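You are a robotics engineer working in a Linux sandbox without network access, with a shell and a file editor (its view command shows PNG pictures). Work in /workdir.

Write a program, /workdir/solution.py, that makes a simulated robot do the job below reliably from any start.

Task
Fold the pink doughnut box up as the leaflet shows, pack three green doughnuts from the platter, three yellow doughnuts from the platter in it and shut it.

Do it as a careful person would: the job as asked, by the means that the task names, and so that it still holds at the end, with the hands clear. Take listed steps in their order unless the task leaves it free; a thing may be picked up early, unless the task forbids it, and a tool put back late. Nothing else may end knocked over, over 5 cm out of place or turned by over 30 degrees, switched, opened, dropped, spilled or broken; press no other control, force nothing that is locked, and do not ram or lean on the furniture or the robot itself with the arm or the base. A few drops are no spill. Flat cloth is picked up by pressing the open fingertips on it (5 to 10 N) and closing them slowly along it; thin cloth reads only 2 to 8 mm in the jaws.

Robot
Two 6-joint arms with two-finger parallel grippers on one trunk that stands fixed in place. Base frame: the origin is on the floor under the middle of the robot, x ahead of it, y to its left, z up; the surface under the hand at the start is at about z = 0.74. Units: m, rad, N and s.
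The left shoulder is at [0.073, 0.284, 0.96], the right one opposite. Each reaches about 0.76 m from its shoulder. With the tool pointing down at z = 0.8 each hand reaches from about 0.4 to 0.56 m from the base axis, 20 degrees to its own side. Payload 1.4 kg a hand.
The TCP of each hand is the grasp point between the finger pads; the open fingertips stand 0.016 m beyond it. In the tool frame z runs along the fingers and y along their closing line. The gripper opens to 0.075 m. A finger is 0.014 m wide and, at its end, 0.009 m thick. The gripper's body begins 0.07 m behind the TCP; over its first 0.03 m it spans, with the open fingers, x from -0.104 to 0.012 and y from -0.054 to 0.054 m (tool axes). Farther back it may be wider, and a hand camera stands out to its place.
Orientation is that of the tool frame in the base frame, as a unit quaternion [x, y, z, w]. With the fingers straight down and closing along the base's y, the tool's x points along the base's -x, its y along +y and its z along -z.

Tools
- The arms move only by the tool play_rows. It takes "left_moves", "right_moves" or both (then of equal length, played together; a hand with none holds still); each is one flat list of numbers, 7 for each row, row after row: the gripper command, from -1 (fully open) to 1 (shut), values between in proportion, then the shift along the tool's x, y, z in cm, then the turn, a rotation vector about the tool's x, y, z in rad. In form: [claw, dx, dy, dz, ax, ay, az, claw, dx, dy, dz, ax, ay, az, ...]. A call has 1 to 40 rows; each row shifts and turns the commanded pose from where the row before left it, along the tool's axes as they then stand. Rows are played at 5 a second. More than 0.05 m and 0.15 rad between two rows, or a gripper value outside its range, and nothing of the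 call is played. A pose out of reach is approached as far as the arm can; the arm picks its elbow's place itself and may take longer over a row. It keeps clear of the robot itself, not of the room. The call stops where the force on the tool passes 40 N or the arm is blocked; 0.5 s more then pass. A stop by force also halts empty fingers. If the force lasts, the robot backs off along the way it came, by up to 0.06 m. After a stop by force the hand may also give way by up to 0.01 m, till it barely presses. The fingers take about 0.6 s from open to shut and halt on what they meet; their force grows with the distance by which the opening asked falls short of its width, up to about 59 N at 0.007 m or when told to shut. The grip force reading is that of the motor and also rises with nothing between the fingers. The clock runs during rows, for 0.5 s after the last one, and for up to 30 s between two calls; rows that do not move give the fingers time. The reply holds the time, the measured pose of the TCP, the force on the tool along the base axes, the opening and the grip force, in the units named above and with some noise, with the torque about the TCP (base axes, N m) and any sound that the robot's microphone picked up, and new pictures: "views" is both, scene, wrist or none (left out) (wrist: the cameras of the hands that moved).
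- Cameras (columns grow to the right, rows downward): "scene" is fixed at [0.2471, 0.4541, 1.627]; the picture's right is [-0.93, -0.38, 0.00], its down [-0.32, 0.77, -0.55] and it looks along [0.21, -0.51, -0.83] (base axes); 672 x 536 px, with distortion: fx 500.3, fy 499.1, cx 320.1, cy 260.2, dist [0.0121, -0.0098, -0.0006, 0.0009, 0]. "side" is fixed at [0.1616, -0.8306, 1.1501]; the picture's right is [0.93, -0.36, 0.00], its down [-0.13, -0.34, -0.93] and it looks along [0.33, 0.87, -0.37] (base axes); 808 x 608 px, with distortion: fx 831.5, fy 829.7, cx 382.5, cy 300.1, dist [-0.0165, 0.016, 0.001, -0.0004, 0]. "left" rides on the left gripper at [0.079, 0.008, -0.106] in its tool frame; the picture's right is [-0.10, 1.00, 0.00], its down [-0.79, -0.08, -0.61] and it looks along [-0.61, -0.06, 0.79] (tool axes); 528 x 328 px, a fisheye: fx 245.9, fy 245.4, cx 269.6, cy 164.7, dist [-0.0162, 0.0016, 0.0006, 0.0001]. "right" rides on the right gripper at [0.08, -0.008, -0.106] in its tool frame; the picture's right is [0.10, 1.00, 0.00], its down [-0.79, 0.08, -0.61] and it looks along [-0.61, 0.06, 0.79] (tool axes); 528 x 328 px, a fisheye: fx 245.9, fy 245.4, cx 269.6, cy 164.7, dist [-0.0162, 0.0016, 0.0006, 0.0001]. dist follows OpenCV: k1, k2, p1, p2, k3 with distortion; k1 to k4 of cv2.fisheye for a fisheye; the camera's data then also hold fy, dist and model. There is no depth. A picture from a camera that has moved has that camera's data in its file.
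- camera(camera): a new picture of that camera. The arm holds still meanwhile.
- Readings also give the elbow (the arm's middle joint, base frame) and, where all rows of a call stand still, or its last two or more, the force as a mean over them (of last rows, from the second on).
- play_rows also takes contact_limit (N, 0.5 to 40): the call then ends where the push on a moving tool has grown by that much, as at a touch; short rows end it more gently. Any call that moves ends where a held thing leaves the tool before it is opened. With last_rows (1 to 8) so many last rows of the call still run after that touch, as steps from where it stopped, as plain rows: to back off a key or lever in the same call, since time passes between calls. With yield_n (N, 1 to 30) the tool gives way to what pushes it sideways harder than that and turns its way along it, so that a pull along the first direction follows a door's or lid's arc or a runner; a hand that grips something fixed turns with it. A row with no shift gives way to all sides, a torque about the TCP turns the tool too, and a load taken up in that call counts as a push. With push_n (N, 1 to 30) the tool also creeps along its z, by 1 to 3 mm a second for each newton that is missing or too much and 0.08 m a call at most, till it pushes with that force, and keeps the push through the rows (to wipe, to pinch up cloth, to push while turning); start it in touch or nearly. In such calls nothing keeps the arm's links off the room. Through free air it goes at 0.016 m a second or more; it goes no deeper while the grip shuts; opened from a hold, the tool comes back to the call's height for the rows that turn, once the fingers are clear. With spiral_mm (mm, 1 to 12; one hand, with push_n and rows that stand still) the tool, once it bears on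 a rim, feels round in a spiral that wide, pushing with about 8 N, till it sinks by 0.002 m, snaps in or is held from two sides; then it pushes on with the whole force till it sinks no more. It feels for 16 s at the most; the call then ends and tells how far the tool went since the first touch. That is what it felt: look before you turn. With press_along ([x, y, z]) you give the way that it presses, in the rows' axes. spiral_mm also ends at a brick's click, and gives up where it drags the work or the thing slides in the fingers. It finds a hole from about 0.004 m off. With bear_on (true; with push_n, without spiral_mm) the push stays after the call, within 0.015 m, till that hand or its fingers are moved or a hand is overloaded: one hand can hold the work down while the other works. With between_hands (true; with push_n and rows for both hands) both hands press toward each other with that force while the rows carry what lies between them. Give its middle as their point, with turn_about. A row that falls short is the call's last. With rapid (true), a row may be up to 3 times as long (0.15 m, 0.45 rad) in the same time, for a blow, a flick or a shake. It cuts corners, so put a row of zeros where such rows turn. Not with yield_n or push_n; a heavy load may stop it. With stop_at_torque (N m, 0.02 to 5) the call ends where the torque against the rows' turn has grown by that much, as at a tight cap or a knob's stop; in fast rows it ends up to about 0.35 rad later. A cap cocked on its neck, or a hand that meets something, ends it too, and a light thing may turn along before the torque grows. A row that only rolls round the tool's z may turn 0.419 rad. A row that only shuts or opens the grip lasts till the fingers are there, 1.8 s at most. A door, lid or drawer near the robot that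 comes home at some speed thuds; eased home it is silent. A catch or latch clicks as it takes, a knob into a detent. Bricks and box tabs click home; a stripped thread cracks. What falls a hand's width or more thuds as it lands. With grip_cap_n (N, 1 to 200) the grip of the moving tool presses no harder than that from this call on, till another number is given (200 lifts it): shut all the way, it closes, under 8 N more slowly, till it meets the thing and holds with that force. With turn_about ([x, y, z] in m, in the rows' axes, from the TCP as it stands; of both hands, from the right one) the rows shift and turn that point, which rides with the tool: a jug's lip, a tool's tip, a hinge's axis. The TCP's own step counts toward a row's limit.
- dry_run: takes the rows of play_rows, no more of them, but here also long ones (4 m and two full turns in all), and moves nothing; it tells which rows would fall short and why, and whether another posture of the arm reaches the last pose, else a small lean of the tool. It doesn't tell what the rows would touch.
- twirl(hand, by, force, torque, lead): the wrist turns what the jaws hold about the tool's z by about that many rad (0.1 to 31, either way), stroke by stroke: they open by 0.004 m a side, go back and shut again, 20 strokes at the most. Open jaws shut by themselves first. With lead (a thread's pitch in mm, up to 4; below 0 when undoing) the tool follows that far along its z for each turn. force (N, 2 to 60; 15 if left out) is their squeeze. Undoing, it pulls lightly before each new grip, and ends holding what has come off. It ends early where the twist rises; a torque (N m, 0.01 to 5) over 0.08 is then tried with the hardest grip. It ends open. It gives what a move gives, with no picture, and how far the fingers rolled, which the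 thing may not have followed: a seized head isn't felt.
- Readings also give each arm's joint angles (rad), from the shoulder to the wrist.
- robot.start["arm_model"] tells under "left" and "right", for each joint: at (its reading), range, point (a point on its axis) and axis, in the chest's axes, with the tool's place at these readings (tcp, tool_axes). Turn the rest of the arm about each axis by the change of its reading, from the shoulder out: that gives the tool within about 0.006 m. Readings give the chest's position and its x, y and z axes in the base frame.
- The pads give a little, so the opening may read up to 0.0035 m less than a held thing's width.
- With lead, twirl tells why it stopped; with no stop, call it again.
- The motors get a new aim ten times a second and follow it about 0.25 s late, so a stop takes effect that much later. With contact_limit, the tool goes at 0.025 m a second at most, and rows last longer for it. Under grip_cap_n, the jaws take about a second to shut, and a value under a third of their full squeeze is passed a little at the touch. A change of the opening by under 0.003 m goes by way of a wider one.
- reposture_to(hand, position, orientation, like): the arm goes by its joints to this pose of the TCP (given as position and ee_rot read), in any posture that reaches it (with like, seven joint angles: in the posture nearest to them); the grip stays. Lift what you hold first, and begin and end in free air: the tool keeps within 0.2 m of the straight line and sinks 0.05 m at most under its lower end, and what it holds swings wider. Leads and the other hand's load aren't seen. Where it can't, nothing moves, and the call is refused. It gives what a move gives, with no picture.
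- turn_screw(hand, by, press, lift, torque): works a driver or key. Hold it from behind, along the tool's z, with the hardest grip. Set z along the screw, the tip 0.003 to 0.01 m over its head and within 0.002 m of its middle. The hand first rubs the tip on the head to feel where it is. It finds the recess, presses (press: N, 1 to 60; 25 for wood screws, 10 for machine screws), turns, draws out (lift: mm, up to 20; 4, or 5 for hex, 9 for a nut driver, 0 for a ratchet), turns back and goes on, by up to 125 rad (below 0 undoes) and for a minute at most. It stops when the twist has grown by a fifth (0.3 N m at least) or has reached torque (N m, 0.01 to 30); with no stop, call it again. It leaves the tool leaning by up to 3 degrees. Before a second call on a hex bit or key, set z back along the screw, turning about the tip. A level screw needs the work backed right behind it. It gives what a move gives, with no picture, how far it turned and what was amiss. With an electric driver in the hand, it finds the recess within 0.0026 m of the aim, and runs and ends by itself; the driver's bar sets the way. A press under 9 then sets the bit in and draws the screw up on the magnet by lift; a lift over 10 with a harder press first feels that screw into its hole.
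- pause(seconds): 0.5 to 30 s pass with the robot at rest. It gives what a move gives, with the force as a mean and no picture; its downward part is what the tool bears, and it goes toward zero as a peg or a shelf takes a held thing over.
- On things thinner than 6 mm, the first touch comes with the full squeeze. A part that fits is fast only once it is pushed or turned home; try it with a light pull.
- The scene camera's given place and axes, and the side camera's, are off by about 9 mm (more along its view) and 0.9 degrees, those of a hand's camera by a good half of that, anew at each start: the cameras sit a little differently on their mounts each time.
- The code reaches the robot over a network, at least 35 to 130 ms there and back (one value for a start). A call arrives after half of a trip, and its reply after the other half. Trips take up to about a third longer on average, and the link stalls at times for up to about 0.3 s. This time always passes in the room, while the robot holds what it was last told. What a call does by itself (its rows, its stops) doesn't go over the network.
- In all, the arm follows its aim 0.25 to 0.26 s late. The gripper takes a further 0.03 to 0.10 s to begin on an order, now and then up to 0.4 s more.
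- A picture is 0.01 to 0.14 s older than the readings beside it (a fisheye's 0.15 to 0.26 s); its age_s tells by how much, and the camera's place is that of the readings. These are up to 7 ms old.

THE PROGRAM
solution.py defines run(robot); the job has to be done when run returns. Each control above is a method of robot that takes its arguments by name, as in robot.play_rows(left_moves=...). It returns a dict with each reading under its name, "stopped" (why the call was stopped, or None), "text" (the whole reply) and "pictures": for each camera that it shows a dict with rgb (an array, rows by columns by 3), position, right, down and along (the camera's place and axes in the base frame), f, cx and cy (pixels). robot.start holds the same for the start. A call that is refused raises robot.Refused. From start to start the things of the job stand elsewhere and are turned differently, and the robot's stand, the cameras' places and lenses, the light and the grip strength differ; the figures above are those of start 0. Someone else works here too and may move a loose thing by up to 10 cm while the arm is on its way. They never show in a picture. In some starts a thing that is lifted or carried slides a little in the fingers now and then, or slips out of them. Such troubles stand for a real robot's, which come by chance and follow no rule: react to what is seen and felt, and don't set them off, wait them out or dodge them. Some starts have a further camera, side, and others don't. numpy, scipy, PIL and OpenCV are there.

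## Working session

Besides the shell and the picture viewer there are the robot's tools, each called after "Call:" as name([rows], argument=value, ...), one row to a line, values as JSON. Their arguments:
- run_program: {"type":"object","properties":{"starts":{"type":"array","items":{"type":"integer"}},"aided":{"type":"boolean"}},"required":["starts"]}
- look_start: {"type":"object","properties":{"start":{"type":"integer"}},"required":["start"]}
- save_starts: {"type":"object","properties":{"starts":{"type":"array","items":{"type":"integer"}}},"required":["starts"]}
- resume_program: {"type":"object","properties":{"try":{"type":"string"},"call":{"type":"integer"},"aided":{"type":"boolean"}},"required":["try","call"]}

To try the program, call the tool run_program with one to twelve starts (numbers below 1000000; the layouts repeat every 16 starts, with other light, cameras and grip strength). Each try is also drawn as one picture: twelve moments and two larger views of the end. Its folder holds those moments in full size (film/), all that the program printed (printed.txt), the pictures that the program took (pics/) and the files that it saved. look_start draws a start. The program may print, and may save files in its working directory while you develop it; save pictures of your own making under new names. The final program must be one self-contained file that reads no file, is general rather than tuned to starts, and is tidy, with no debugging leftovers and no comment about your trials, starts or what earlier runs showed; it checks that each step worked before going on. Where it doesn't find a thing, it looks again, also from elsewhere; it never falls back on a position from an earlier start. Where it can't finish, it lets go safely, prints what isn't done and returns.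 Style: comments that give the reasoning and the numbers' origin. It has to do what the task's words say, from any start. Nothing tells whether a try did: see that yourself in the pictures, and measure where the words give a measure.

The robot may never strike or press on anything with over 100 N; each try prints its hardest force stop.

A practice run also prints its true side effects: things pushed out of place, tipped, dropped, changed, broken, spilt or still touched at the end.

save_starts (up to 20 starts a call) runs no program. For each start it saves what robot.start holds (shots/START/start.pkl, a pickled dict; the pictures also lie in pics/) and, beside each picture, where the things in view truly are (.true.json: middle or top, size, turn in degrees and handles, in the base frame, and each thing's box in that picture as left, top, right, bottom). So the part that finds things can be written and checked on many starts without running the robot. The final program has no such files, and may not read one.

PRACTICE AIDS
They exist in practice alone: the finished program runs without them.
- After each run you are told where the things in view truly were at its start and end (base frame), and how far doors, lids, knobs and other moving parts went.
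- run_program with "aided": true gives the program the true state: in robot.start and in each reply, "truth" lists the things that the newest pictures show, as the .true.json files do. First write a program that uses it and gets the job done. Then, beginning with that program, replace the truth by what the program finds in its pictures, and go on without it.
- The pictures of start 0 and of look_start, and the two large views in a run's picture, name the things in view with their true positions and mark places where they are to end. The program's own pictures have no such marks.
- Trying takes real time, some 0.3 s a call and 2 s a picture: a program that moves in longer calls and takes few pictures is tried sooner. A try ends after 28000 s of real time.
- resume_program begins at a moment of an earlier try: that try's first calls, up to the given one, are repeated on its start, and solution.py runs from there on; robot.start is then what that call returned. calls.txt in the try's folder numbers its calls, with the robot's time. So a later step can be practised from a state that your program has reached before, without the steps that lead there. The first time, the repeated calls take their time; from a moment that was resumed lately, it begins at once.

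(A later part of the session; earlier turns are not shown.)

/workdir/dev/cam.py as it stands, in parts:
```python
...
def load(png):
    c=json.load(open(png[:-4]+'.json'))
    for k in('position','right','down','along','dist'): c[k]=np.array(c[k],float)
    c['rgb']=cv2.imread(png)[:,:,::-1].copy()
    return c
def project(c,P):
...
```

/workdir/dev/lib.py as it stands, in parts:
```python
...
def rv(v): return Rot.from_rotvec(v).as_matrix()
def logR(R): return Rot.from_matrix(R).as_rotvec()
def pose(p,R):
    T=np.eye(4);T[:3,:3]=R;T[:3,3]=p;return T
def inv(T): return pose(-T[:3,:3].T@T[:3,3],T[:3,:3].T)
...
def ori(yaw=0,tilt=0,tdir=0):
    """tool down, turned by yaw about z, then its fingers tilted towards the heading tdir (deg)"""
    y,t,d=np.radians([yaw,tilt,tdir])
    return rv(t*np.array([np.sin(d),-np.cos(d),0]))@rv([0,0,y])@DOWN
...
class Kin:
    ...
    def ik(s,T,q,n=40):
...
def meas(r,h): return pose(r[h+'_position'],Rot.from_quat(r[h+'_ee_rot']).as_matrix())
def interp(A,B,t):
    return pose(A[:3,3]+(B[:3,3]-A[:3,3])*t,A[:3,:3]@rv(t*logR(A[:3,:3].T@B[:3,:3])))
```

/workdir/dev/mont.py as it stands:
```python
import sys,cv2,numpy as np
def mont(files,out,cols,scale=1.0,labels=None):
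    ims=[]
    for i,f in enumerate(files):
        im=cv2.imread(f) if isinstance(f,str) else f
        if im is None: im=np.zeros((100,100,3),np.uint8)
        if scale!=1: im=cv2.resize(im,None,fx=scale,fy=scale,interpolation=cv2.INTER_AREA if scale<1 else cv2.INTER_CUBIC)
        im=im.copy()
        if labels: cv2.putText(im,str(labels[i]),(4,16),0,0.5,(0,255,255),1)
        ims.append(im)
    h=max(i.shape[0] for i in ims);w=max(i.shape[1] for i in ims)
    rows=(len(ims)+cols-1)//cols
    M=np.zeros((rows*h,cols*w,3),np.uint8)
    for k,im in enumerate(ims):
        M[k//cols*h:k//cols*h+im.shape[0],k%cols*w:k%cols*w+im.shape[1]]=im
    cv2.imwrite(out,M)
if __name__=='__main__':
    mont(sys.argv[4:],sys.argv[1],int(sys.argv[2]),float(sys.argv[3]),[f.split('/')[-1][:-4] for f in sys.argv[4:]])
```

View /workdir/view/a.png

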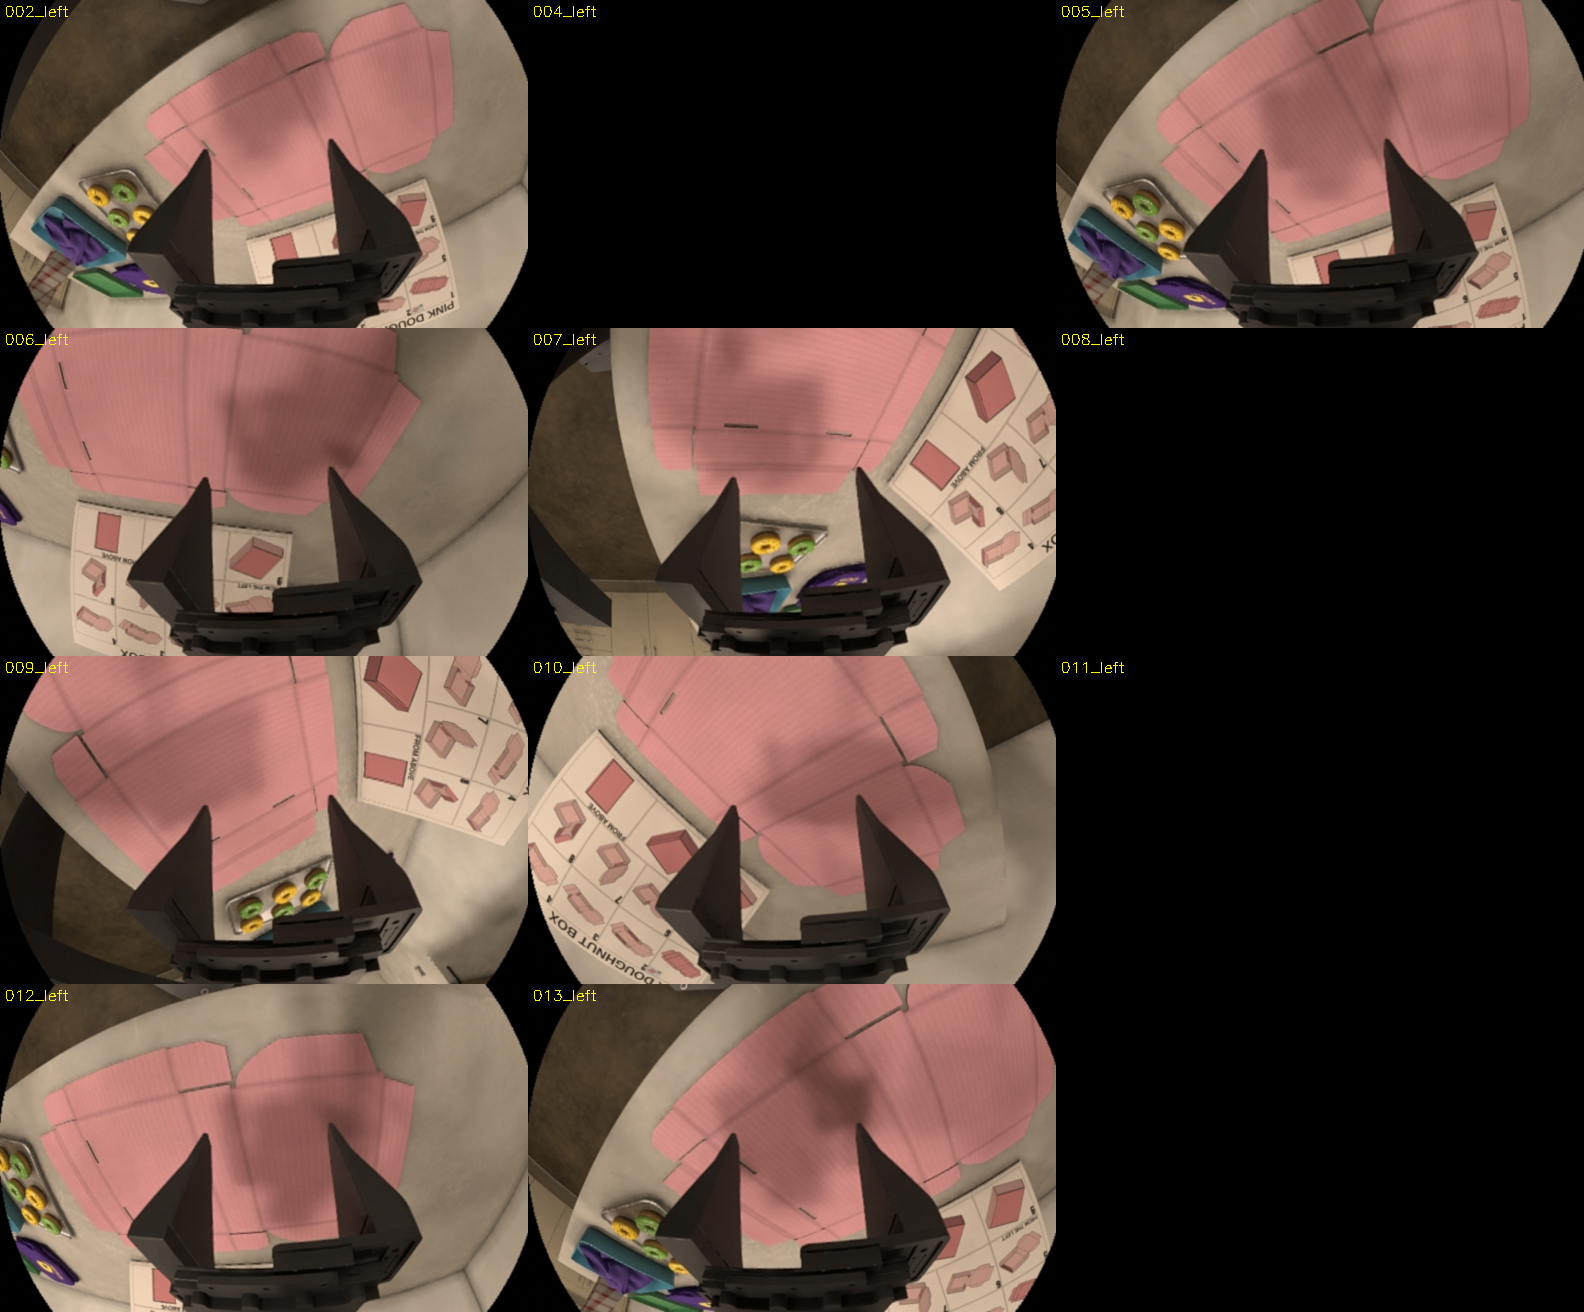

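```bash
cd /workdir/dev; cat > fit0.py <<'E'
from cam import *
from lib import *
from scipy.ndimage import map_coordinates
# half outline (x>=0) from front to lid
H=np.array([(0.1045,-0.184),(0.1045,-0.133),(0.108,-0.131),(0.110,-0.137),(0.146,-0.137),(0.157,-0.118),(0.158,-0.079),(0.158,0.079),(0.157,0.118),(0.146,0.136),(0.110,0.136),(0.106,0.134),(0.1155,0.141),(0.1265,0.152),(0.136,0.166),(0.1445,0.183),(0.1445,0.262),(0.105,0.278),(0.104,0.284),(0.099,0.285),(0.088,0.324)])
def outline(H): return np.r_[H,H[::-1]*[-1,1]]
def pink(rgb):
    a=cv2.GaussianBlur(rgb.astype(np.float32),(0,0),0.7)
    return (a[...,0]-a[...,1])/(a[...,0]+a[...,1]+30), a.mean(2)
def samples(H,step=0.006):
    O=outline(H);S=[]
    for i in range(len(O)):
        a,b=O[i],O[(i+1)%len(O)];L=np.linalg.norm(b-a)
        if L<0.012: continue
        n=max(1,int((L-0.006)/step))
        for t in (0.003+(np.arange(n)+.5)/n*(L-0.006))/L: S.append((i,t))
    return np.array(S)
def pts(H,S):
    O=outline(H);i=S[:,0].astype(int);a=O[i];b=O[(i+1)%len(O)]
    d=(b-a)/np.linalg.norm(b-a,axis=1)[:,None]
    z=np.zeros((len(S),1))
    return np.c_[a+(b-a)*S[:,1:],z+0.001],np.c_[d[:,1],-d[:,0],z]
def campose(c): return pose(c['position'],np.c_[c['right'],c['down'],c['along']])
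def proj(c,T,P):
    return project({**c,'position':T[:3,3],'right':T[:3,0],'down':T[:3,1],'along':T[:3,2]},P)
def dT(x): return pose(x[:3],rv(x[3:]))
def search(c,T,P,N,rad):
    if 'pk' not in c: c['pk'],c['lum']=pink(c['rgb'])
    u=proj(c,T,P);t=proj(c,T,P+0.001*np.cross([0,0,1],N))-u;n=np.c_[t[:,1],-t[:,0]];n/=np.linalg.norm(n,axis=1)[:,None]
    n*=np.sign(((proj(c,T,P+0.001*N)-u)*n).sum(1))[:,None]
    s=np.arange(-rad-3,rad+3.01,0.5)
    g=u[:,None]+n[:,None]*s[None,:,None]
    v=map_coordinates(c['pk'],[g[...,1],g[...,0]],order=1,cval=np.nan);l=map_coordinates(c['lum'],[g[...,1],g[...,0]],order=1,cval=0)
    d=np.nan_to_num(v[:,:-6]-v[:,6:]);d[np.minimum(l[:,:-6],l[:,6:])<60]=0
    k=np.clip(d.argmax(1),1,d.shape[1]-2);r=np.arange(len(k))
    a,b,e=d[r,k-1],d[r,k],d[r,k+1];off=np.clip(0.5*(a-e)/np.minimum(a-2*b+e,-1e-6),-1,1)
    ok=(b>0.04)&(l[r,np.minimum(k+9,len(s)-1)]>60)
    return u+n*(s[k+3]+0.5*off)[:,None],n,ok
def fit(c,T,H,rads=(30,30,20,12,8,5,3,3)):
    S=samples(H);P,N=pts(H,S)
    for rad in rads:
        m,n,ok=search(c,T,P,N,rad)
        for it in range(4):
            f=lambda x:((proj(c,T@dT(x),P[ok])-m[ok])*n[ok]).sum(1)
            r=f(np.zeros(6));Jm=np.array([(f(1e-5*e)-r)/1e-5 for e in np.eye(6)]).T
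            w=1/(1+(r/(0.15*rad))**2)
            T=T@dT(-np.linalg.solve(Jm.T@(Jm*w[:,None])+np.diag([1e4]*3+[1e3]*3)*rad/3,Jm.T@(w*r)))
    return T,S[ok],m[ok],n[ok],r
if __name__=='__main__':
    import glob
    from scipy.optimize import least_squares
    V=[]
    for i in (0,1,2,6,8,9,11,12,14,15):
        c=load(f'../shots/{i}/pics/000_scene.png');b=json.load(open(f'../shots/{i}/pics/000_scene.true.json'))['things'][0]
        B=pose(np.array(b['centre'])+[0,0,0.0005],rv([0,0,np.radians(b['yaw'])]));T0=inv(B)@campose(c)
        V.append([c,T0,T0,1])
    B=pose([0.498,0.0262,0.7415],rv([0,0,np.radians(-0.7)]))
    for f in sorted(glob.glob('../runs/003_start0/pics/*left.png')):
        c=load(f);T0=inv(B)@campose(c);V.append([c,T0,T0,0])
    for rep in range(3):
        F=[fit(v[0],v[2],H,*([(3,3)] if rep else [])) for v in V]
        nH=H.size
        def res(x):
            h=H+x[:nH].reshape(-1,2);o=[x[:nH]/0.003]
            for k,(v,f) in enumerate(zip(V,F)):
                T=f[0]@dT(x[nH+6*k:nH+6*k+6]);P,_=pts(h,f[1])
                o.append(((proj(v[0],T,P)-f[2])*f[3]).sum(1)/0.5)
                if v[3]:
                    D=inv(v[1])@T;o.append(D[:3,3]/0.007*0.3)
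            return np.concatenate(o)
        x=least_squares(res,np.zeros(nH+6*len(V)),loss='soft_l1',x_scale=1e-3,max_nfev=6).x
        H=H+x[:nH].reshape(-1,2)
        for k,v in enumerate(V): v[2]=F[k][0]@dT(x[nH+6*k:nH+6*k+6])
    print(H.round(4).tolist())
    for v,f in zip(V,F):
        print(v[3],len(f[4]),'%.2f'%np.median(abs(f[4])),((v[2][:3,3]-v[1][:3,3])*1e3).round(1),np.degrees(logR(v[2][:3,:3]@v[1][:3,:3].T)).round(2))
    res=0.0004;xs=np.arange(0.18,-0.18,-res);ys=np.arange(0.34,-0.2,-res);X,Y=np.meshgrid(xs,ys,indexing='ij')
    acc=0
    for v in [V[k] for k in(0,1,5,7)]:
        uv=proj(v[0],v[2],np.stack([X,Y,X*0+0.001],-1)).astype(np.float32)
        acc=acc+cv2.remap(v[0]['rgb'],uv[...,0],uv[...,1],cv2.INTER_CUBIC)/4
    g=acc.mean(2)
    from scipy.signal import find_peaks
    for nm,prof,ax in(('y base',g[abs(xs)<0.09].mean(0),ys),('y side',g[abs(abs(xs)-0.125)<0.01].mean(0),ys),('x base',g[:,abs(ys)<0.06].mean(1),xs),('x lid',g[:,abs(ys-.21)<0.04].mean(1),xs),('x slot',g[:,abs(ys+.0755)<0.001].mean(1),xs)):
        print(nm,ax[find_peaks(-prof,prominence=4)[0]])
    im=np.clip(acc[:,:,::-1]*2-200,0,255).astype(np.uint8).copy()
    for p in outline(H): cv2.circle(im,(int((0.34-p[1])/res),int((0.18-p[0])/res)),2,(255,0,0),-1)
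    cv2.imwrite('../view/a.png',im)
E
time python3 fit0.py
```

```text
[[0.1032, -0.1832], [0.1062, -0.133], [0.108, -0.131], [0.11, -0.1362], [0.1455, -0.1364], [0.155, -0.1174], [0.1577, -0.055], [0.1576, 0.0632], [0.155, 0.1181], [0.1455, 0.1368], [0.1102, 0.1362], [0.106, 0.134], [0.1161, 0.1404], [0.127, 0.1515], [0.1367, 0.1657], [0.1453, 0.1833], [0.1453, 0.2622], [0.1052, 0.2782], [0.104, 0.284], [0.0997, 0.285], [0.0879, 0.3255]]
1 224 0.09 [12.5  9.1 -0.8] [ 0.73 -0.45 -0.92]
1 225 0.12 [ 0.6  9.2 -3.7] [0.37 0.7  0.44]
1 225 0.13 [3.8 5.1 6.9] [-0.08 -0.32  0.14]
1 184 0.14 [  8.7  18.1 -11.7] [-0.41 -0.77 -0.79]
1 223 0.13 [13.8 -2.2  7.2] [0.81 0.22 0.58]
1 225 0.10 [-5.  -1.3 11.6] [ 0.01 -0.94 -0.06]
1 213 0.12 [-4.2 -0.9  2.3] [ 0.35  0.75 -0.03]
1 225 0.12 [ 2.6 -9.4 -1.9] [ 0.64 -0.2   0.13]
1 207 0.09 [ 4.8  2.1 13.8] [-0.76  0.27  0.8 ]
1 225 0.10 [-2.7 -4.5 -3.1] [-0.72  0.95  0.08]
0 197 0.13 [-15.5   0.6  -4.8] [-0.93 -4.53 -2.86]
0 196 0.11 [-13.9  -1.2  -4.5] [ 0.42 -4.77 -2.55]
0 163 0.12 [-15.5   1.6  -1.3] [ 0.69 -4.84 -3.04]
0 161 0.10 [-12.6   2.   -3.9] [ 0.82 -4.64 -3.01]
0 131 0.12 [-13.9  -2.8  -3.3] [ 2.57 -3.51 -3.11]
0 110 0.12 [-9.1  4.3  2.8] [-0.35 -4.9  -0.76]
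0 116 0.15 [-9.7 -4.3 11.5] [ 0.53 -4.52 -0.67]
0 133 0.10 [-19.9  -7.2  -3.5] [ 2.17 -4.51 -3.5 ]
0 172 0.12 [-14.    0.9  -5.1] [ 1.49 -4.9  -3.11]
0 119 0.13 [-10.9   6.3  -2.5] [ 0.36 -4.45 -1.98]
0 108 0.10 [-14.5  -0.6  -1.1] [ 2.22 -3.45 -1.5 ]
0 159 0.11 [-10.1   4.4  -4.3] [ 0.89 -5.31 -2.95]
0 164 0.11 [-12.1   3.3  -4.5] [ 0.84 -4.77 -2.72]
y base [ 0.3256  0.3168  0.3092  0.3016  0.294   0.284   0.2548  0.2472  0.2396  0.2316  0.1708  0.1632  0.1556  0.1316  0.1164  0.1088  0.0828 -0.0756 -0.1288
 -0.1364]
y side [ 0.272   0.2472  0.2396  0.2012  0.1364  0.1288  0.0792 -0.0768 -0.1316]
x base [ 0.158   0.108  -0.1092 -0.158 ]
x lid [ 0.1688  0.1456  0.104   0.0512 -0.1044 -0.1464]
x slot [ 0.1568  0.1088  0.0752  0.0688  0.0628  0.0568  0.0508  0.0464 -0.044  -0.0592 -0.0712 -0.0764 -0.112  -0.154 ]
real	0m29.139s
user	0m31.935s
sys	0m1.027s
```

View /workdir/view/a.png

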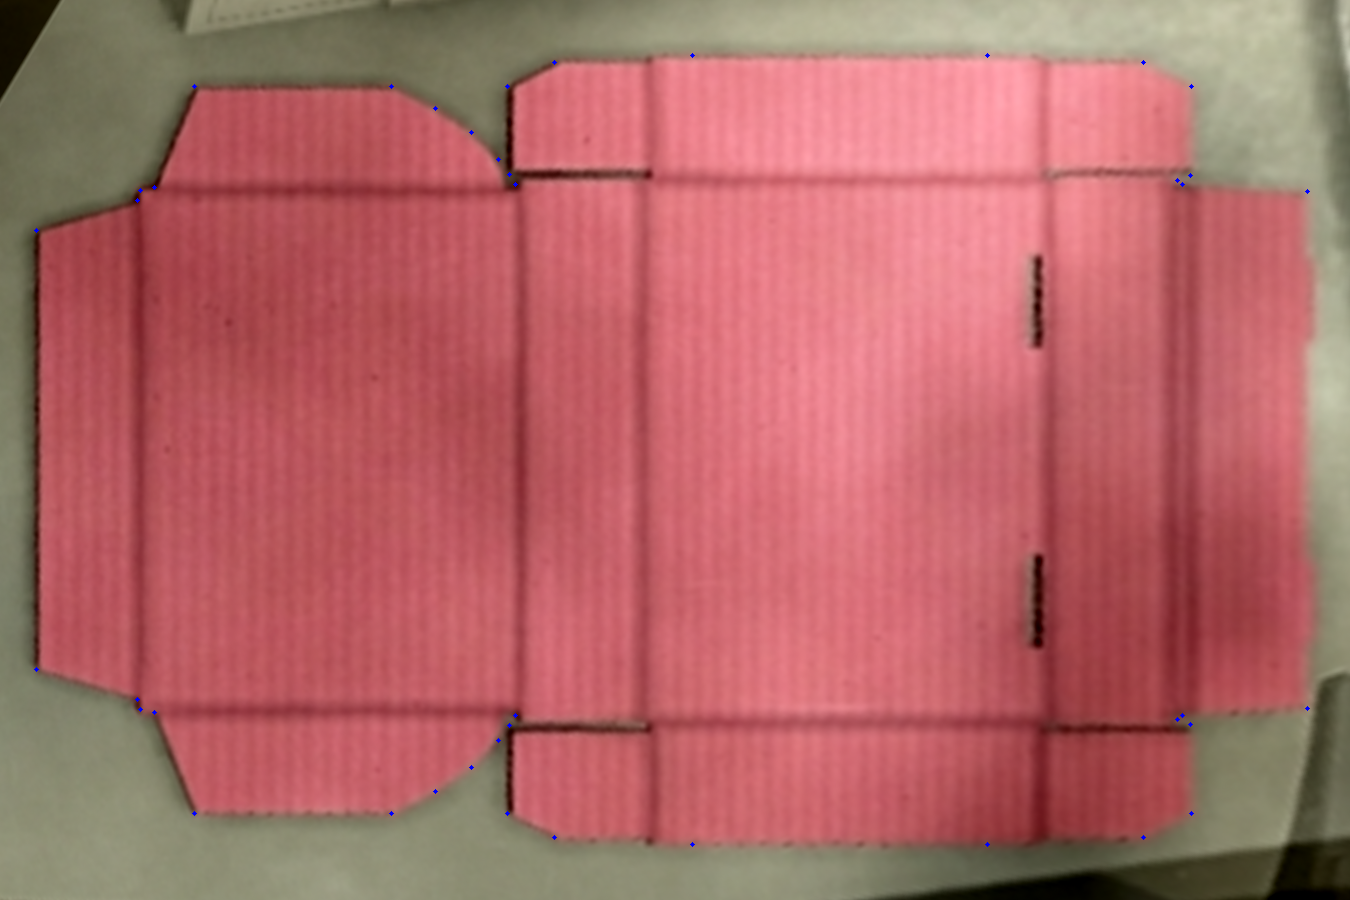

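```bash
cd /workdir; cat > solution.py <<'E'
import sys,os; sys.path.insert(0,'/workdir/dev')
from lib import *
import time
def run(robot):
    t00=time.time()
    r=robot.start
    box=[t for t in r['truth'] if t['name']=='pink doughnut box'][0]
    c=np.array(box['centre'])
    K={h:Kin(r['arm_model'][h]) for h in('left','right')}
    cmd={h:meas(r,h) for h in K}
    log=[]
    def go(h,T,g=-1,views='none',**k):
        A=cmd[h];n=int(max(1,np.ceil(np.linalg.norm(T[:3,3]-A[:3,3])/0.03),np.ceil(np.linalg.norm(logR(A[:3,:3].T@T[:3,:3]))/0.14)))
        rows=[];P=A
        for i in range(1,n+1):
            Q=interp(A,T,i/n);D=inv(P)@Q;P=Q
            rows+=[g,*(100*D[:3,3]),*logR(D[:3,:3])]
        r=robot.play_rows(**{h+'_moves':[float(x) for x in rows]},views=views,**k)
        cmd[h]=T
        if r['stopped']: print(r['stopped'])
        log.append((h,T,r))
        return r
    rng=np.random.default_rng(1)
    home={'left':pose([0.25,0.4,0.98],ori(20)),'right':pose([0.25,-0.4,0.98],ori(-20))}
    go('right',home['right'])
    for h in ('left','right'):
        n=0;sh=np.array([0.06,0.3 if h=='left' else -0.3])
        for tr in range(3000):
            p=c+[rng.uniform(-0.14,0.02),rng.uniform(-0.17,0.17 if h=='left' else 0.05),rng.uniform(0.07,0.17)]
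            az=np.degrees(np.arctan2(p[1]-sh[1],p[0]-sh[0]))
            T=pose(p,ori(az+rng.uniform(-90,90),rng.uniform(0,40),az+rng.uniform(-70,70)))
            if np.linalg.norm(logR(cmd[h][:3,:3].T@T[:3,:3]))>1.3 and tr<2000 and n>0: continue
            q,e=K[h].ik(T,K[h].at)
            if e>1e-4 or min((q-K[h].rng[:,0]).min(),(K[h].rng[:,1]-q).min())<0.1 or q[2]<0.4: continue
            go(h,T,g=[-1,1,0,-0.9][n%4] if n<4 else -1,views='wrist');n+=1
            if n==22: break
        go(h,home[h])
    pickle.dump((robot.start,log),open('log.pkl','wb'))
    print('real',t00,time.time())
E
```

```text
(no output)
```

Call:
run_program(starts=[0,3,4], aided=true)

```text
start 0: the program ran to its end; ended at 95 s after 47 calls; force stops 0; side effects: none; picture: runs/004_start0/film.png
truly, at the start (base frame, m): pink doughnut box middle [0.498, 0.026, 0.741], turned -1.0 degrees; green doughnut middle [0.426, -0.252, 0.755], turned 73.0 degrees; pink doughnut box inside top [0.498, 0.027, 0.743], turned -1.0 degrees; green doughnut middle [0.478, -0.349, 0.755], turned -74.0 degrees; green doughnut middle [0.576, -0.296, 0.755], turned -3.0 degrees; yellow doughnut middle [0.553, -0.371, 0.755], turned 68.0 degrees; yellow doughnut middle [0.501, -0.274, 0.755], turned -145.0 degrees; yellow doughnut middle [0.404, -0.326, 0.755], turned 144.0 degrees; pink doughnut box left front ear middle [0.363, -0.08, 0.741], turned to -0.0 degrees (shut 90.0, open 0.0); pink doughnut box left side middle [0.364, 0.027, 0.741], turned to 0.0 degrees (shut 90.0, open 0.0); pink doughnut box left back ear middle [0.365, 0.133, 0.741], turned to 0.0 degrees (shut 90.0, open 0.0); pink doughnut box front wall middle [0.497, -0.081, 0.741], turned to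 -0.0 degrees (shut 90.0, open 0.0); pink doughnut box wall top middle [0.496, -0.108, 0.741], turned to -0.0 degrees (shut 90.0, open 0.0); pink doughnut box inner wall middle [0.496, -0.136, 0.741], turned to -0.0 degrees (shut 90.0, open 0.0); platter middle [0.49, -0.311, 0.746], turned -107.0 degrees; pink doughnut box back wall middle [0.499, 0.132, 0.741], turned to -0.0 degrees (shut 90.0, open 0.0)
truly, at the end (base frame, m): pink doughnut box middle [0.498, 0.026, 0.741], turned -1.0 degrees; green doughnut middle [0.426, -0.252, 0.755], turned 73.0 degrees; pink doughnut box inside top [0.498, 0.027, 0.743], turned -1.0 degrees; green doughnut middle [0.478, -0.349, 0.755], turned -74.0 degrees; green doughnut middle [0.576, -0.296, 0.755], turned -3.0 degrees; yellow doughnut middle [0.553, -0.371, 0.755], turned 68.0 degrees; yellow doughnut middle [0.501, -0.274, 0.755], turned -145.0 degrees; yellow doughnut middle [0.404, -0.326, 0.755], turned 144.0 degrees; pink doughnut box left lid wing middle [0.377, 0.237, 0.741], turned to 0.0 degrees (shut 90.0, open 0.0); platter middle [0.49, -0.311, 0.746], turned -107.0 degrees; pink doughnut box lid flap middle [0.501, 0.33, 0.741], turned to 0.0 degrees (shut 90.0, open 0.0); purple t-shirt middle [0.475, -0.623, 0.77]; pink doughnut box left back ear middle [0.365, 0.133, 0.741], turned to 0.0 degrees (shut 90.0, open 0.0); washing basket middle [0.47, -0.615, 0.762], turned -90.0 degrees; pink doughnut box lid middle [0.5, 0.233, 0.741], turned to 0.0 degrees (shut 90.0, open 0.0); pink doughnut box left front ear middle [0.363, -0.08, 0.741], turned to -0.0 degrees (shut 90.0, open 0.0)
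truly, parts that move: pink doughnut box left front ear turns from 90 (shut) to 0 (open) degrees: -0 at the start, -0 to -0 on the way, -0 at the end; pink doughnut box left side turns from 90 (shut) to 0 (open) degrees: 0 at the start, 0 to 0 on the way, 0 at the end; pink doughnut box left back ear turns from 90 (shut) to 0 (open) degrees: 0 at the start, 0 to 0 on the way, 0 at the end; pink doughnut box front wall turns from 90 (shut) to 0 (open) degrees: -0 at the start, -0 to -0 on the way, -0 at the end; pink doughnut box wall top turns from 90 (shut) to 0 (open) degrees: -0 at the start, -0 to -0 on the way, -0 at the end; pink doughnut box inner wall turns from 90 (shut) to 0 (open) degrees: -0 at the start, -0 to -0 on the way, -0 at the end; pink doughnut box back wall turns from 90 (shut) to 0 (open) degrees: -0 at the start, -0 to -0 on the way, -0 at the end; pink doughnut box lid turns from 90 (shut) to 0 (open) degrees: 0 at the start, 0 to 0 on the way, 0 at the end
real 1797839240.7948222 1797839363.4764633

start 3: the program ran to its end; ended at 98 s after 47 calls; force stops 0; side effects: none; picture: runs/004_start3/film.png
truly, at the start (base frame, m): pink doughnut box middle [0.355, 0.124, 0.741], turned -8.0 degrees; green doughnut middle [0.46, -0.286, 0.755], turned -77.0 degrees; pink doughnut box inside top [0.356, 0.126, 0.743], turned -8.0 degrees; green doughnut middle [0.464, -0.13, 0.755], turned -1.0 degrees; green doughnut middle [0.384, -0.206, 0.755], turned -148.0 degrees; yellow doughnut middle [0.462, -0.208, 0.755], turned 141.0 degrees; yellow doughnut middle [0.382, -0.284, 0.755], turned -6.0 degrees; yellow doughnut middle [0.386, -0.128, 0.755], turned 70.0 degrees; platter middle [0.423, -0.207, 0.746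], turned 179.0 degrees; pink doughnut box left front ear middle [0.209, 0.035, 0.741], turned to -0.0 degrees (shut 90.0, open 0.0); pink doughnut box front wall middle [0.341, 0.018, 0.741], turned to -0.0 degrees (shut 90.0, open 0.0); pink doughnut box wall top middle [0.338, -0.009, 0.741], turned to -0.0 degrees (shut 90.0, open 0.0); pink doughnut box inner wall middle [0.334, -0.036, 0.741], turned to -0.0 degrees (shut 90.0, open 0.0); pink doughnut box left side middle [0.223, 0.141, 0.741], turned to 0.0 degrees (shut 90.0, open 0.0); pink doughnut box right front ear middle [0.474, 0.0, 0.741], turned to -0.0 degrees (shut 90.0, open 0.0); pink doughnut box left back ear middle [0.237, 0.246, 0.741], turned to 0.0 degrees (shut 90.0, open 0.0)
truly, at the end (base frame, m): pink doughnut box middle [0.355, 0.124, 0.741], turned -8.0 degrees; green doughnut middle [0.46, -0.286, 0.755], turned -77.0 degrees; pink doughnut box inside top [0.356, 0.126, 0.743], turned -8.0 degrees; green doughnut middle [0.464, -0.13, 0.755], turned -1.0 degrees; green doughnut middle [0.384, -0.206, 0.755], turned -148.0 degrees; yellow doughnut middle [0.462, -0.208, 0.755], turned 141.0 degrees; yellow doughnut middle [0.382, -0.284, 0.755], turned -6.0 degrees; yellow doughnut middle [0.386, -0.128, 0.755], turned 70.0 degrees; pink doughnut box left lid wing middle [0.261, 0.349, 0.741], turned to 0.0 degrees (shut 90.0, open 0.0); pink doughnut box lid flap middle [0.395, 0.425, 0.741], turned to 0.0 degrees (shut 90.0, open 0.0); pink doughnut box lid middle [0.383, 0.329, 0.741], turned to 0.0 degrees (shut 90.0, open 0.0); pink doughnut box left back ear middle [0.237, 0.246, 0.741], turned to 0.0 degrees (shut 90.0, open 0.0); purple t-shirt middle [0.325, -0.573,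 0.77]; washing basket middle [0.32, -0.565, 0.762], turned -90.0 degrees; pink doughnut box back wall middle [0.369, 0.229, 0.741], turned to -0.0 degrees (shut 90.0, open 0.0); platter middle [0.423, -0.207, 0.746], turned 179.0 degrees
truly, parts that move: pink doughnut box left front ear turns from 90 (shut) to 0 (open) degrees: -0 at the start, -0 to -0 on the way, -0 at the end; pink doughnut box front wall turns from 90 (shut) to 0 (open) degrees: -0 at the start, -0 to -0 on the way, -0 at the end; pink doughnut box wall top turns from 90 (shut) to 0 (open) degrees: -0 at the start, -0 to -0 on the way, -0 at the end; pink doughnut box inner wall turns from 90 (shut) to 0 (open) degrees: -0 at the start, -0 to -0 on the way, -0 at the end; pink doughnut box left side turns from 90 (shut) to 0 (open) degrees: 0 at the start, 0 to 0 on the way, 0 at the end; pink doughnut box right front ear turns from 90 (shut) to 0 (open) degrees: -0 at the start, -0 to -0 on the way, -0 at the end; pink doughnut box left back ear turns from 90 (shut) to 0 (open) degrees: 0 at the start, 0 to 0 on the way, 0 at the end; pink doughnut box left lid wing turns from 90 (shut) to 0 (open) degrees: 0 at the start, 0 to 0 on the way, 0 at the end
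real 1797839240.6558933 1797839368.3594244

start 4: the program ran to its end; ended at 99 s after 47 calls; force stops 0; side effects: none; picture: runs/004_start4/film.png
truly, at the start (base frame, m): pink doughnut box middle [0.452, 0.09, 0.741], turned 17.0 degrees; green doughnut middle [0.57, -0.253, 0.755], turned -11.0 degrees; pink doughnut box inside top [0.451, 0.092, 0.743], turned 17.0 degrees; green doughnut middle [0.429, -0.187, 0.755], turned 65.0 degrees; green doughnut middle [0.466, -0.291, 0.755], turned -82.0 degrees; yellow doughnut middle [0.499, -0.22, 0.755], turned -153.0 degrees; yellow doughnut middle [0.396, -0.258, 0.755], turned 136.0 degrees; yellow doughnut middle [0.537, -0.324, 0.755], turned 60.0 degrees; pink doughnut box left side middle [0.324, 0.052, 0.741], turned to 0.0 degrees (shut 90.0, open 0.0); pink doughnut box left front ear middle [0.355, -0.051, 0.741], turned to -0.0 degrees (shut 90.0, open 0.0); pink doughnut box left back ear middle [0.294, 0.153, 0.741], turned to 0.0 degrees (shut 90.0, open 0.0); platter middle [0.483, -0.255, 0.746], turned -115.0 degrees; pink doughnut box front wall middle [0.482, -0.012, 0.741], turned to -0.0 degrees (shut 90.0, open 0.0); pink doughnut box back wall middle [0.421, 0.192, 0.741], turned to -0.0 degrees (shut 90.0, open 0.0); pink doughnut box wall top middle [0.49, -0.038, 0.741], turned to -0.0 degrees (shut 90.0, open 0.0); pink doughnut box left lid wing middle [0.273, 0.256, 0.741], turned to 0.0 degrees (shut 90.0, open 0.0)
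truly, at the end (base frame, m): pink doughnut box middle [0.452, 0.09, 0.741], turned 17.0 degrees; green doughnut middle [0.57, -0.253, 0.755], turned -11.0 degrees; pink doughnut box inside top [0.451, 0.092, 0.743], turned 17.0 degrees; green doughnut middle [0.429, -0.187, 0.755], turned 65.0 degrees; green doughnut middle [0.466, -0.291, 0.755], turned -82.0 degrees; yellow doughnut middle [0.499, -0.22, 0.755], turned -153.0 degrees; yellow doughnut middle [0.396, -0.258, 0.755], turned 136.0 degrees; yellow doughnut middle [0.537, -0.324, 0.755], turned 60.0 degrees; pink doughnut box lid flap middle [0.365, 0.381, 0.741], turned to 0.0 degrees (shut 90.0, open 0.0); pink doughnut box left lid wing middle [0.273, 0.256, 0.741], turned to 0.0 degrees (shut 90.0, open 0.0); pink doughnut box lid middle [0.392, 0.289, 0.741], turned to 0.0 degrees (shut 90.0, open 0.0); purple t-shirt middle [0.425, -0.573, 0.77]; washing basket middle [0.42, -0.565, 0.762], turned -90.0 degrees; pink doughnut box left back ear middle [0.294, 0.153, 0.741], turned to 0.0 degrees (shut 90.0, open 0.0); pink doughnut box back wall middle [0.421, 0.192, 0.741], turned to -0.0 degrees (shut 90.0, open 0.0); pink doughnut box right lid wing middle [0.51, 0.327, 0.741], turned to 0.0 degrees (shut 90.0, open 0.0)
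truly, parts that move: pink doughnut box left side turns from 90 (shut) to 0 (open) degrees: 0 at the start, 0 to 0 on the way, 0 at the end; pink doughnut box left front ear turns from 90 (shut) to 0 (open) degrees: -0 at the start, -0 to -0 on the way, -0 at the end; pink doughnut box left back ear turns from 90 (shut) to 0 (open) degrees: 0 at the start, 0 to 0 on the way, 0 at the end; pink doughnut box front wall turns from 90 (shut) to 0 (open) degrees: -0 at the start, -0 to -0 on the way, -0 at the end; pink doughnut box back wall turns from 90 (shut) to 0 (open) degrees: -0 at the start, -0 to -0 on the way, -0 at the end; pink doughnut box wall top turns from 90 (shut) to 0 (open) degrees: -0 at the start, -0 to -0 on the way, -0 at the end; pink doughnut box left lid wing turns from 90 (shut) to 0 (open) degrees: 0 at the start, 0 to 0 on the way, 0 at the end; pink doughnut box inner wall turns from 90 (shut) to 0 (open) degrees: -0 at the start, -0 to -0 on the way, -0 at the end
real 1797839242.8256261 1797839369.4295638
```

```bash
cd /workdir/dev; cat > fit1.py <<'E'
from fit0 import *
from scipy.optimize import least_squares
H=np.array([[0.1032,-0.1832],[0.1062,-0.133],[0.108,-0.131],[0.11,-0.1364],[0.1455,-0.1364],[0.155,-0.1178],[0.155,-0.079],[0.1577,-0.078],[0.1577,0.078],[0.155,0.079],[0.155,0.1178],[0.1455,0.1364],[0.1102,0.1364],[0.106,0.134],[0.1161,0.1404],[0.127,0.1515],[0.1367,0.1657],[0.1453,0.1833],[0.1453,0.2622],[0.1052,0.2782],[0.104,0.284],[0.0997,0.285],[0.0879,0.3255]])
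D={}
for s in (0,3,4):
    st,log=pickle.load(open(f'../runs/004_start{s}/log.pkl','rb'))
    b=[t for t in st['truth'] if t['name']=='pink doughnut box'][0]
    ax=[t for t in st['truth'] if t['name'].endswith('left front ear')][0]
    B=pose(np.array(b['centre'])+[0,0,0.0005],rv([0,0,np.radians(b['yaw'])]))
    for h in('left','right'):
        K=Kin(st['arm_model'][h]);V=[];E=np.eye(4)
        for hh,Tc,r in log:
            if hh!=h or h not in r['pictures']: continue
            c=dict(r['pictures'][h]);q=np.array(r[h+'_joint angles'])[J]
            M=meas(r,h);X=inv(M)@campose(c)
            best=None
            for E_ in ([E] if V else [dT(np.r_[0,0,0,np.random.randn(3)*0.05]) for _ in range(12)])+[np.eye(4)]:
                f=fit(c,inv(B)@E_@campose(c) if V else inv(B)@campose(c)@E_,H)
                sc=(abs(f[4])<0.4).sum()
                if best is None or sc>best[0]: best=(sc,f)
            sc,f=best
            if sc>0.7*len(f[4]) and sc>50:
                T=B@f[0];E=pose(campose(c)[:3,3],np.eye(3))@pose(T[:3,3]-campose(c)[:3,3],T[:3,:3]@campose(c)[:3,:3].T)@inv(pose(campose(c)[:3,3],np.eye(3)))
                c.pop('pk');c.pop('lum')
                V.append(dict(c=c,q=q,qc=K.ik(Tc,q)[0],X=X,T=T,f=f,M=M,F=r[h+'_contact_force'],w=r[h+'_grip_width']))
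        D[s,h]=(K,B,V);print(s,h,len(V))
pickle.dump(D,open('cal.pkl','wb'))
E
python3 fit1.py
cat > fit2.py <<'E'
from fit0 import *
from scipy.optimize import least_squares
D=pickle.load(open('cal.pkl','rb'))
def grav(K,q):
    T,P,A=K.fk(q,True)
    cs=[(P[1]+P[2])/2,(P[2]+P[3])/2,(P[3]+P[4])/2,P[5],P[5]+0.05*T[:3,2]];ms=[1.2,1.0,0.45,0.4,0.7]
    return np.array([sum(m*np.cross(c-P[i],[0,0,-9.81])@A[i] for k,(c,m) in enumerate(zip(cs,ms)) if k+1>=i) for i in range(6)])
if __name__=='__main__':
  for key,(K,B,V) in D.items():
    X0=V[0]['X'];G=np.array([grav(K,v['q']) for v in V])
    print(key,'X',X0[:3,3])
    for name,use in(('dq',[0,1,2]),('+flex',[0,1,2,3]),('+sign',[0,1,2,3,4]),('+dyn',[0,1,2,3,5]),('+gain',[0,1,2,3,6]),('+sin',[0,1,2,3,6,7]),('all',[0,1,2,3,4,5,6,7])):
        def res(x,pr=True):
            x=x.reshape(-1,6)*np.isin(np.arange(8),use)[:,None];o=[]
            for v,g in zip(V,G):
                q=v['q']+x[0]+x[3]*g/10+x[4]*np.tanh(g/0.05)+x[5]*np.tanh((v['qc']-v['q'])/0.002)+x[6]*np.sin(v['q'])+x[7]*np.cos(v['q'])
                T=dT(x[2]*[1,1,1,0,0,1])@K.fk(q)@X0@dT(x[1]);Tm=v['T']
                tip=inv(X0)[:3,3]
                o.append(np.r_[(T[:3,3]+T[:3,:3]@tip-Tm[:3,3]-Tm[:3,:3]@tip)*1e3,np.degrees(logR(T[:3,:3]@Tm[:3,:3].T))*3])
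            o=np.array(o)
            return np.r_[o.ravel(),(x/np.array([[.05]*6,[.004]*3+[.007]*3,[.002,.002,.0005,1,1,.005],[.05]*6,[.02]*6,[.02]*6,[.03]*6,[.03]*6])).ravel()*0.5] if pr else o
        x=least_squares(res,np.zeros(48),x_scale=1e-2,loss='soft_l1').x
        o=res(x,False);print('  ',name,np.sqrt((o**2).mean(0)).round(2))
        if name in('+flex','all'): print(x.reshape(-1,6)[use].round(3))
E
python3 fit2.py > f2.txt; grep -v '^ *\[' f2.txt; sed -n 1,22p f2.txt
```

```text
0 left 22
0 right 22
3 left 21
3 right 21
4 left 21
4 right 22
(0, 'left') X [ 0.0806  0.0068 -0.1064]
   dq [2.39 4.2  1.9  1.51 1.43 3.32]
   +flex [2.24 3.74 1.53 1.47 1.46 3.28]
   +sign [2.27 3.78 1.55 1.37 1.44 3.28]
   +dyn [1.99 3.1  1.62 1.17 1.15 2.23]
   +gain [1.48 3.22 1.55 1.06 1.1  3.31]
   +sin [1.44 3.11 1.35 1.1  1.13 3.23]
   all [1.2  2.35 1.37 1.04 0.95 2.4 ]
(0, 'right') X [ 0.08   -0.0072 -0.1059]
   dq [1.53 1.41 1.49 0.91 1.24 1.33]
   +flex [1.38 1.45 1.33 0.66 1.14 1.38]
   +sign [1.38 1.45 1.33 0.66 1.14 1.38]
   +dyn [1.12 1.22 1.19 0.58 0.96 0.92]
   +gain [1.27 1.22 1.23 0.71 0.96 1.47]
   +sin [1.27 1.13 1.1  0.74 0.89 1.47]
   all [1.03 0.93 1.02 0.56 0.82 0.91]
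(3, 'left') X [ 0.0803  0.0068 -0.1069]
   dq [1.09 1.67 1.07 0.98 0.99 1.4 ]
   +flex [0.81 1.43 0.76 0.7  0.89 1.37]
   +sign [0.8  1.44 0.76 0.7  0.89 1.38]
   +dyn [0.53 1.28 0.72 0.77 0.87 0.96]
   +gain [0.69 1.42 0.73 0.66 0.85 1.22]
   +sin [0.66 1.37 0.7  0.69 0.79 1.22]
   all [0.49 1.29 0.7  0.72 0.84 0.82]
(3, 'right') X [ 0.0796 -0.0067 -0.1056]
   dq [2.04 2.73 1.56 1.32 1.97 2.99]
   +flex [1.96 2.71 1.42 1.06 1.8  2.97]
   +sign [1.89 2.75 1.4  1.19 1.76 2.96]
   +dyn [1.69 2.64 1.39 1.09 1.68 2.27]
   +gain [1.55 1.85 1.23 1.25 1.67 2.55]
   +sin [1.35 1.66 1.28 1.18 1.6  2.5 ]
   all [1.38 1.72 1.17 1.11 1.46 1.99]
(4, 'left') X [ 0.0804  0.0079 -0.1064]
   dq [1.29 3.17 1.31 1.   0.94 2.09]
   +flex [1.27 2.65 1.3  0.91 0.85 2.07]
   +sign [1.26 2.67 1.31 0.88 0.86 2.06]
   +dyn [1.27 2.   1.13 0.82 0.77 1.56]
   +gain [1.28 1.95 1.23 0.88 0.8  2.04]
   +sin [1.11 1.62 1.36 0.94 0.76 1.97]
   all [0.83 1.33 1.29 0.99 0.65 1.7 ]
(4, 'right') X [ 0.0806 -0.0076 -0.106 ]
   dq [3.24 3.28 1.78 1.87 2.3  3.27]
   +flex [3.09 3.14 1.6  1.81 2.08 3.31]
   +sign [3.06 3.2  1.6  1.81 2.06 3.32]
   +dyn [2.01 2.51 1.61 1.65 1.78 1.77]
   +gain [2.55 2.49 1.7  1.69 1.75 2.87]
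   +sin [2.23 2.06 1.64 1.71 1.66 2.74]
   all [1.59 1.98 1.52 1.47 1.62 1.4 ]
(0, 'left') X [ 0.0806  0.0068 -0.1064]
   dq [2.39 4.2  1.9  1.51 1.43 3.32]
   +flex [2.24 3.74 1.53 1.47 1.46 3.28]
[[ 0.03  -0.094  0.049 -0.062  0.042 -0.03 ]
 [ 0.001 -0.007  0.003 -0.003  0.011  0.008]
 [-0.004  0.001 -0.     0.    -0.     0.006]
 [ 0.     0.037 -0.011  0.219  0.195  0.   ]]
   +sign [2.27 3.78 1.55 1.37 1.44 3.28]
   +dyn [1.99 3.1  1.62 1.17 1.15 2.23]
   +gain [1.48 3.22 1.55 1.06 1.1  3.31]
   +sin [1.44 3.11 1.35 1.1  1.13 3.23]
   all [1.2  2.35 1.37 1.04 0.95 2.4 ]
[[-0.044 -0.006  0.015 -0.031  0.008 -0.026]
 [ 0.001 -0.002 -0.001 -0.002  0.008  0.006]
 [-0.009  0.002 -0.    -0.     0.     0.012]
 [-0.    -0.034  0.036 -0.035  0.003  0.   ]
 [ 0.    -0.001  0.002 -0.005 -0.001 -0.   ]
 [-0.007 -0.    -0.001 -0.004 -0.002 -0.014]
 [ 0.023  0.019 -0.022 -0.033  0.034  0.001]
 [ 0.08   0.009  0.021  0.002  0.035 -0.013]]
(0, 'right') X [ 0.08   -0.0072 -0.1059]
   dq [1.53 1.41 1.49 0.91 1.24 1.33]
```

```bash
cd /workdir/dev; python3 -c "
from fit0 import *
from mont import mont
D=pickle.load(open('cal.pkl','rb'))
ims=[]
for key in [(0,'left'),(3,'right')]:
  V=D[key][2]
  for k in (0,1,2):
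    v=V[k];c=v['c'];im=c['rgb'][:,:,::-1]
    s=3;im=cv2.resize((255*(im/255.)**0.6).astype(np.uint8),None,fx=s,fy=s,interpolation=cv2.INTER_CUBIC)
    for sy in(-1,1):
      for p in [(0.007,0,0.016),(-0.007,0,0.016),(0,0,0),(0.012,0,-0.07),(0.012,0.0165,-0.07)]:
        u=proj(c,v['X'],np.array([[p[0],sy*(v['w']/2+p[1]),p[2]]]))[0]
        cv2.circle(im,tuple(np.round((u+0.5)*s-0.5).astype(int)),2,(0,255,0),-1)
    ims.append(im[110*s:320*s,130*s:420*s])
mont(ims[:2]+ims[3:5],'../view/a.png',2)
"
```

```text
(no output)
```

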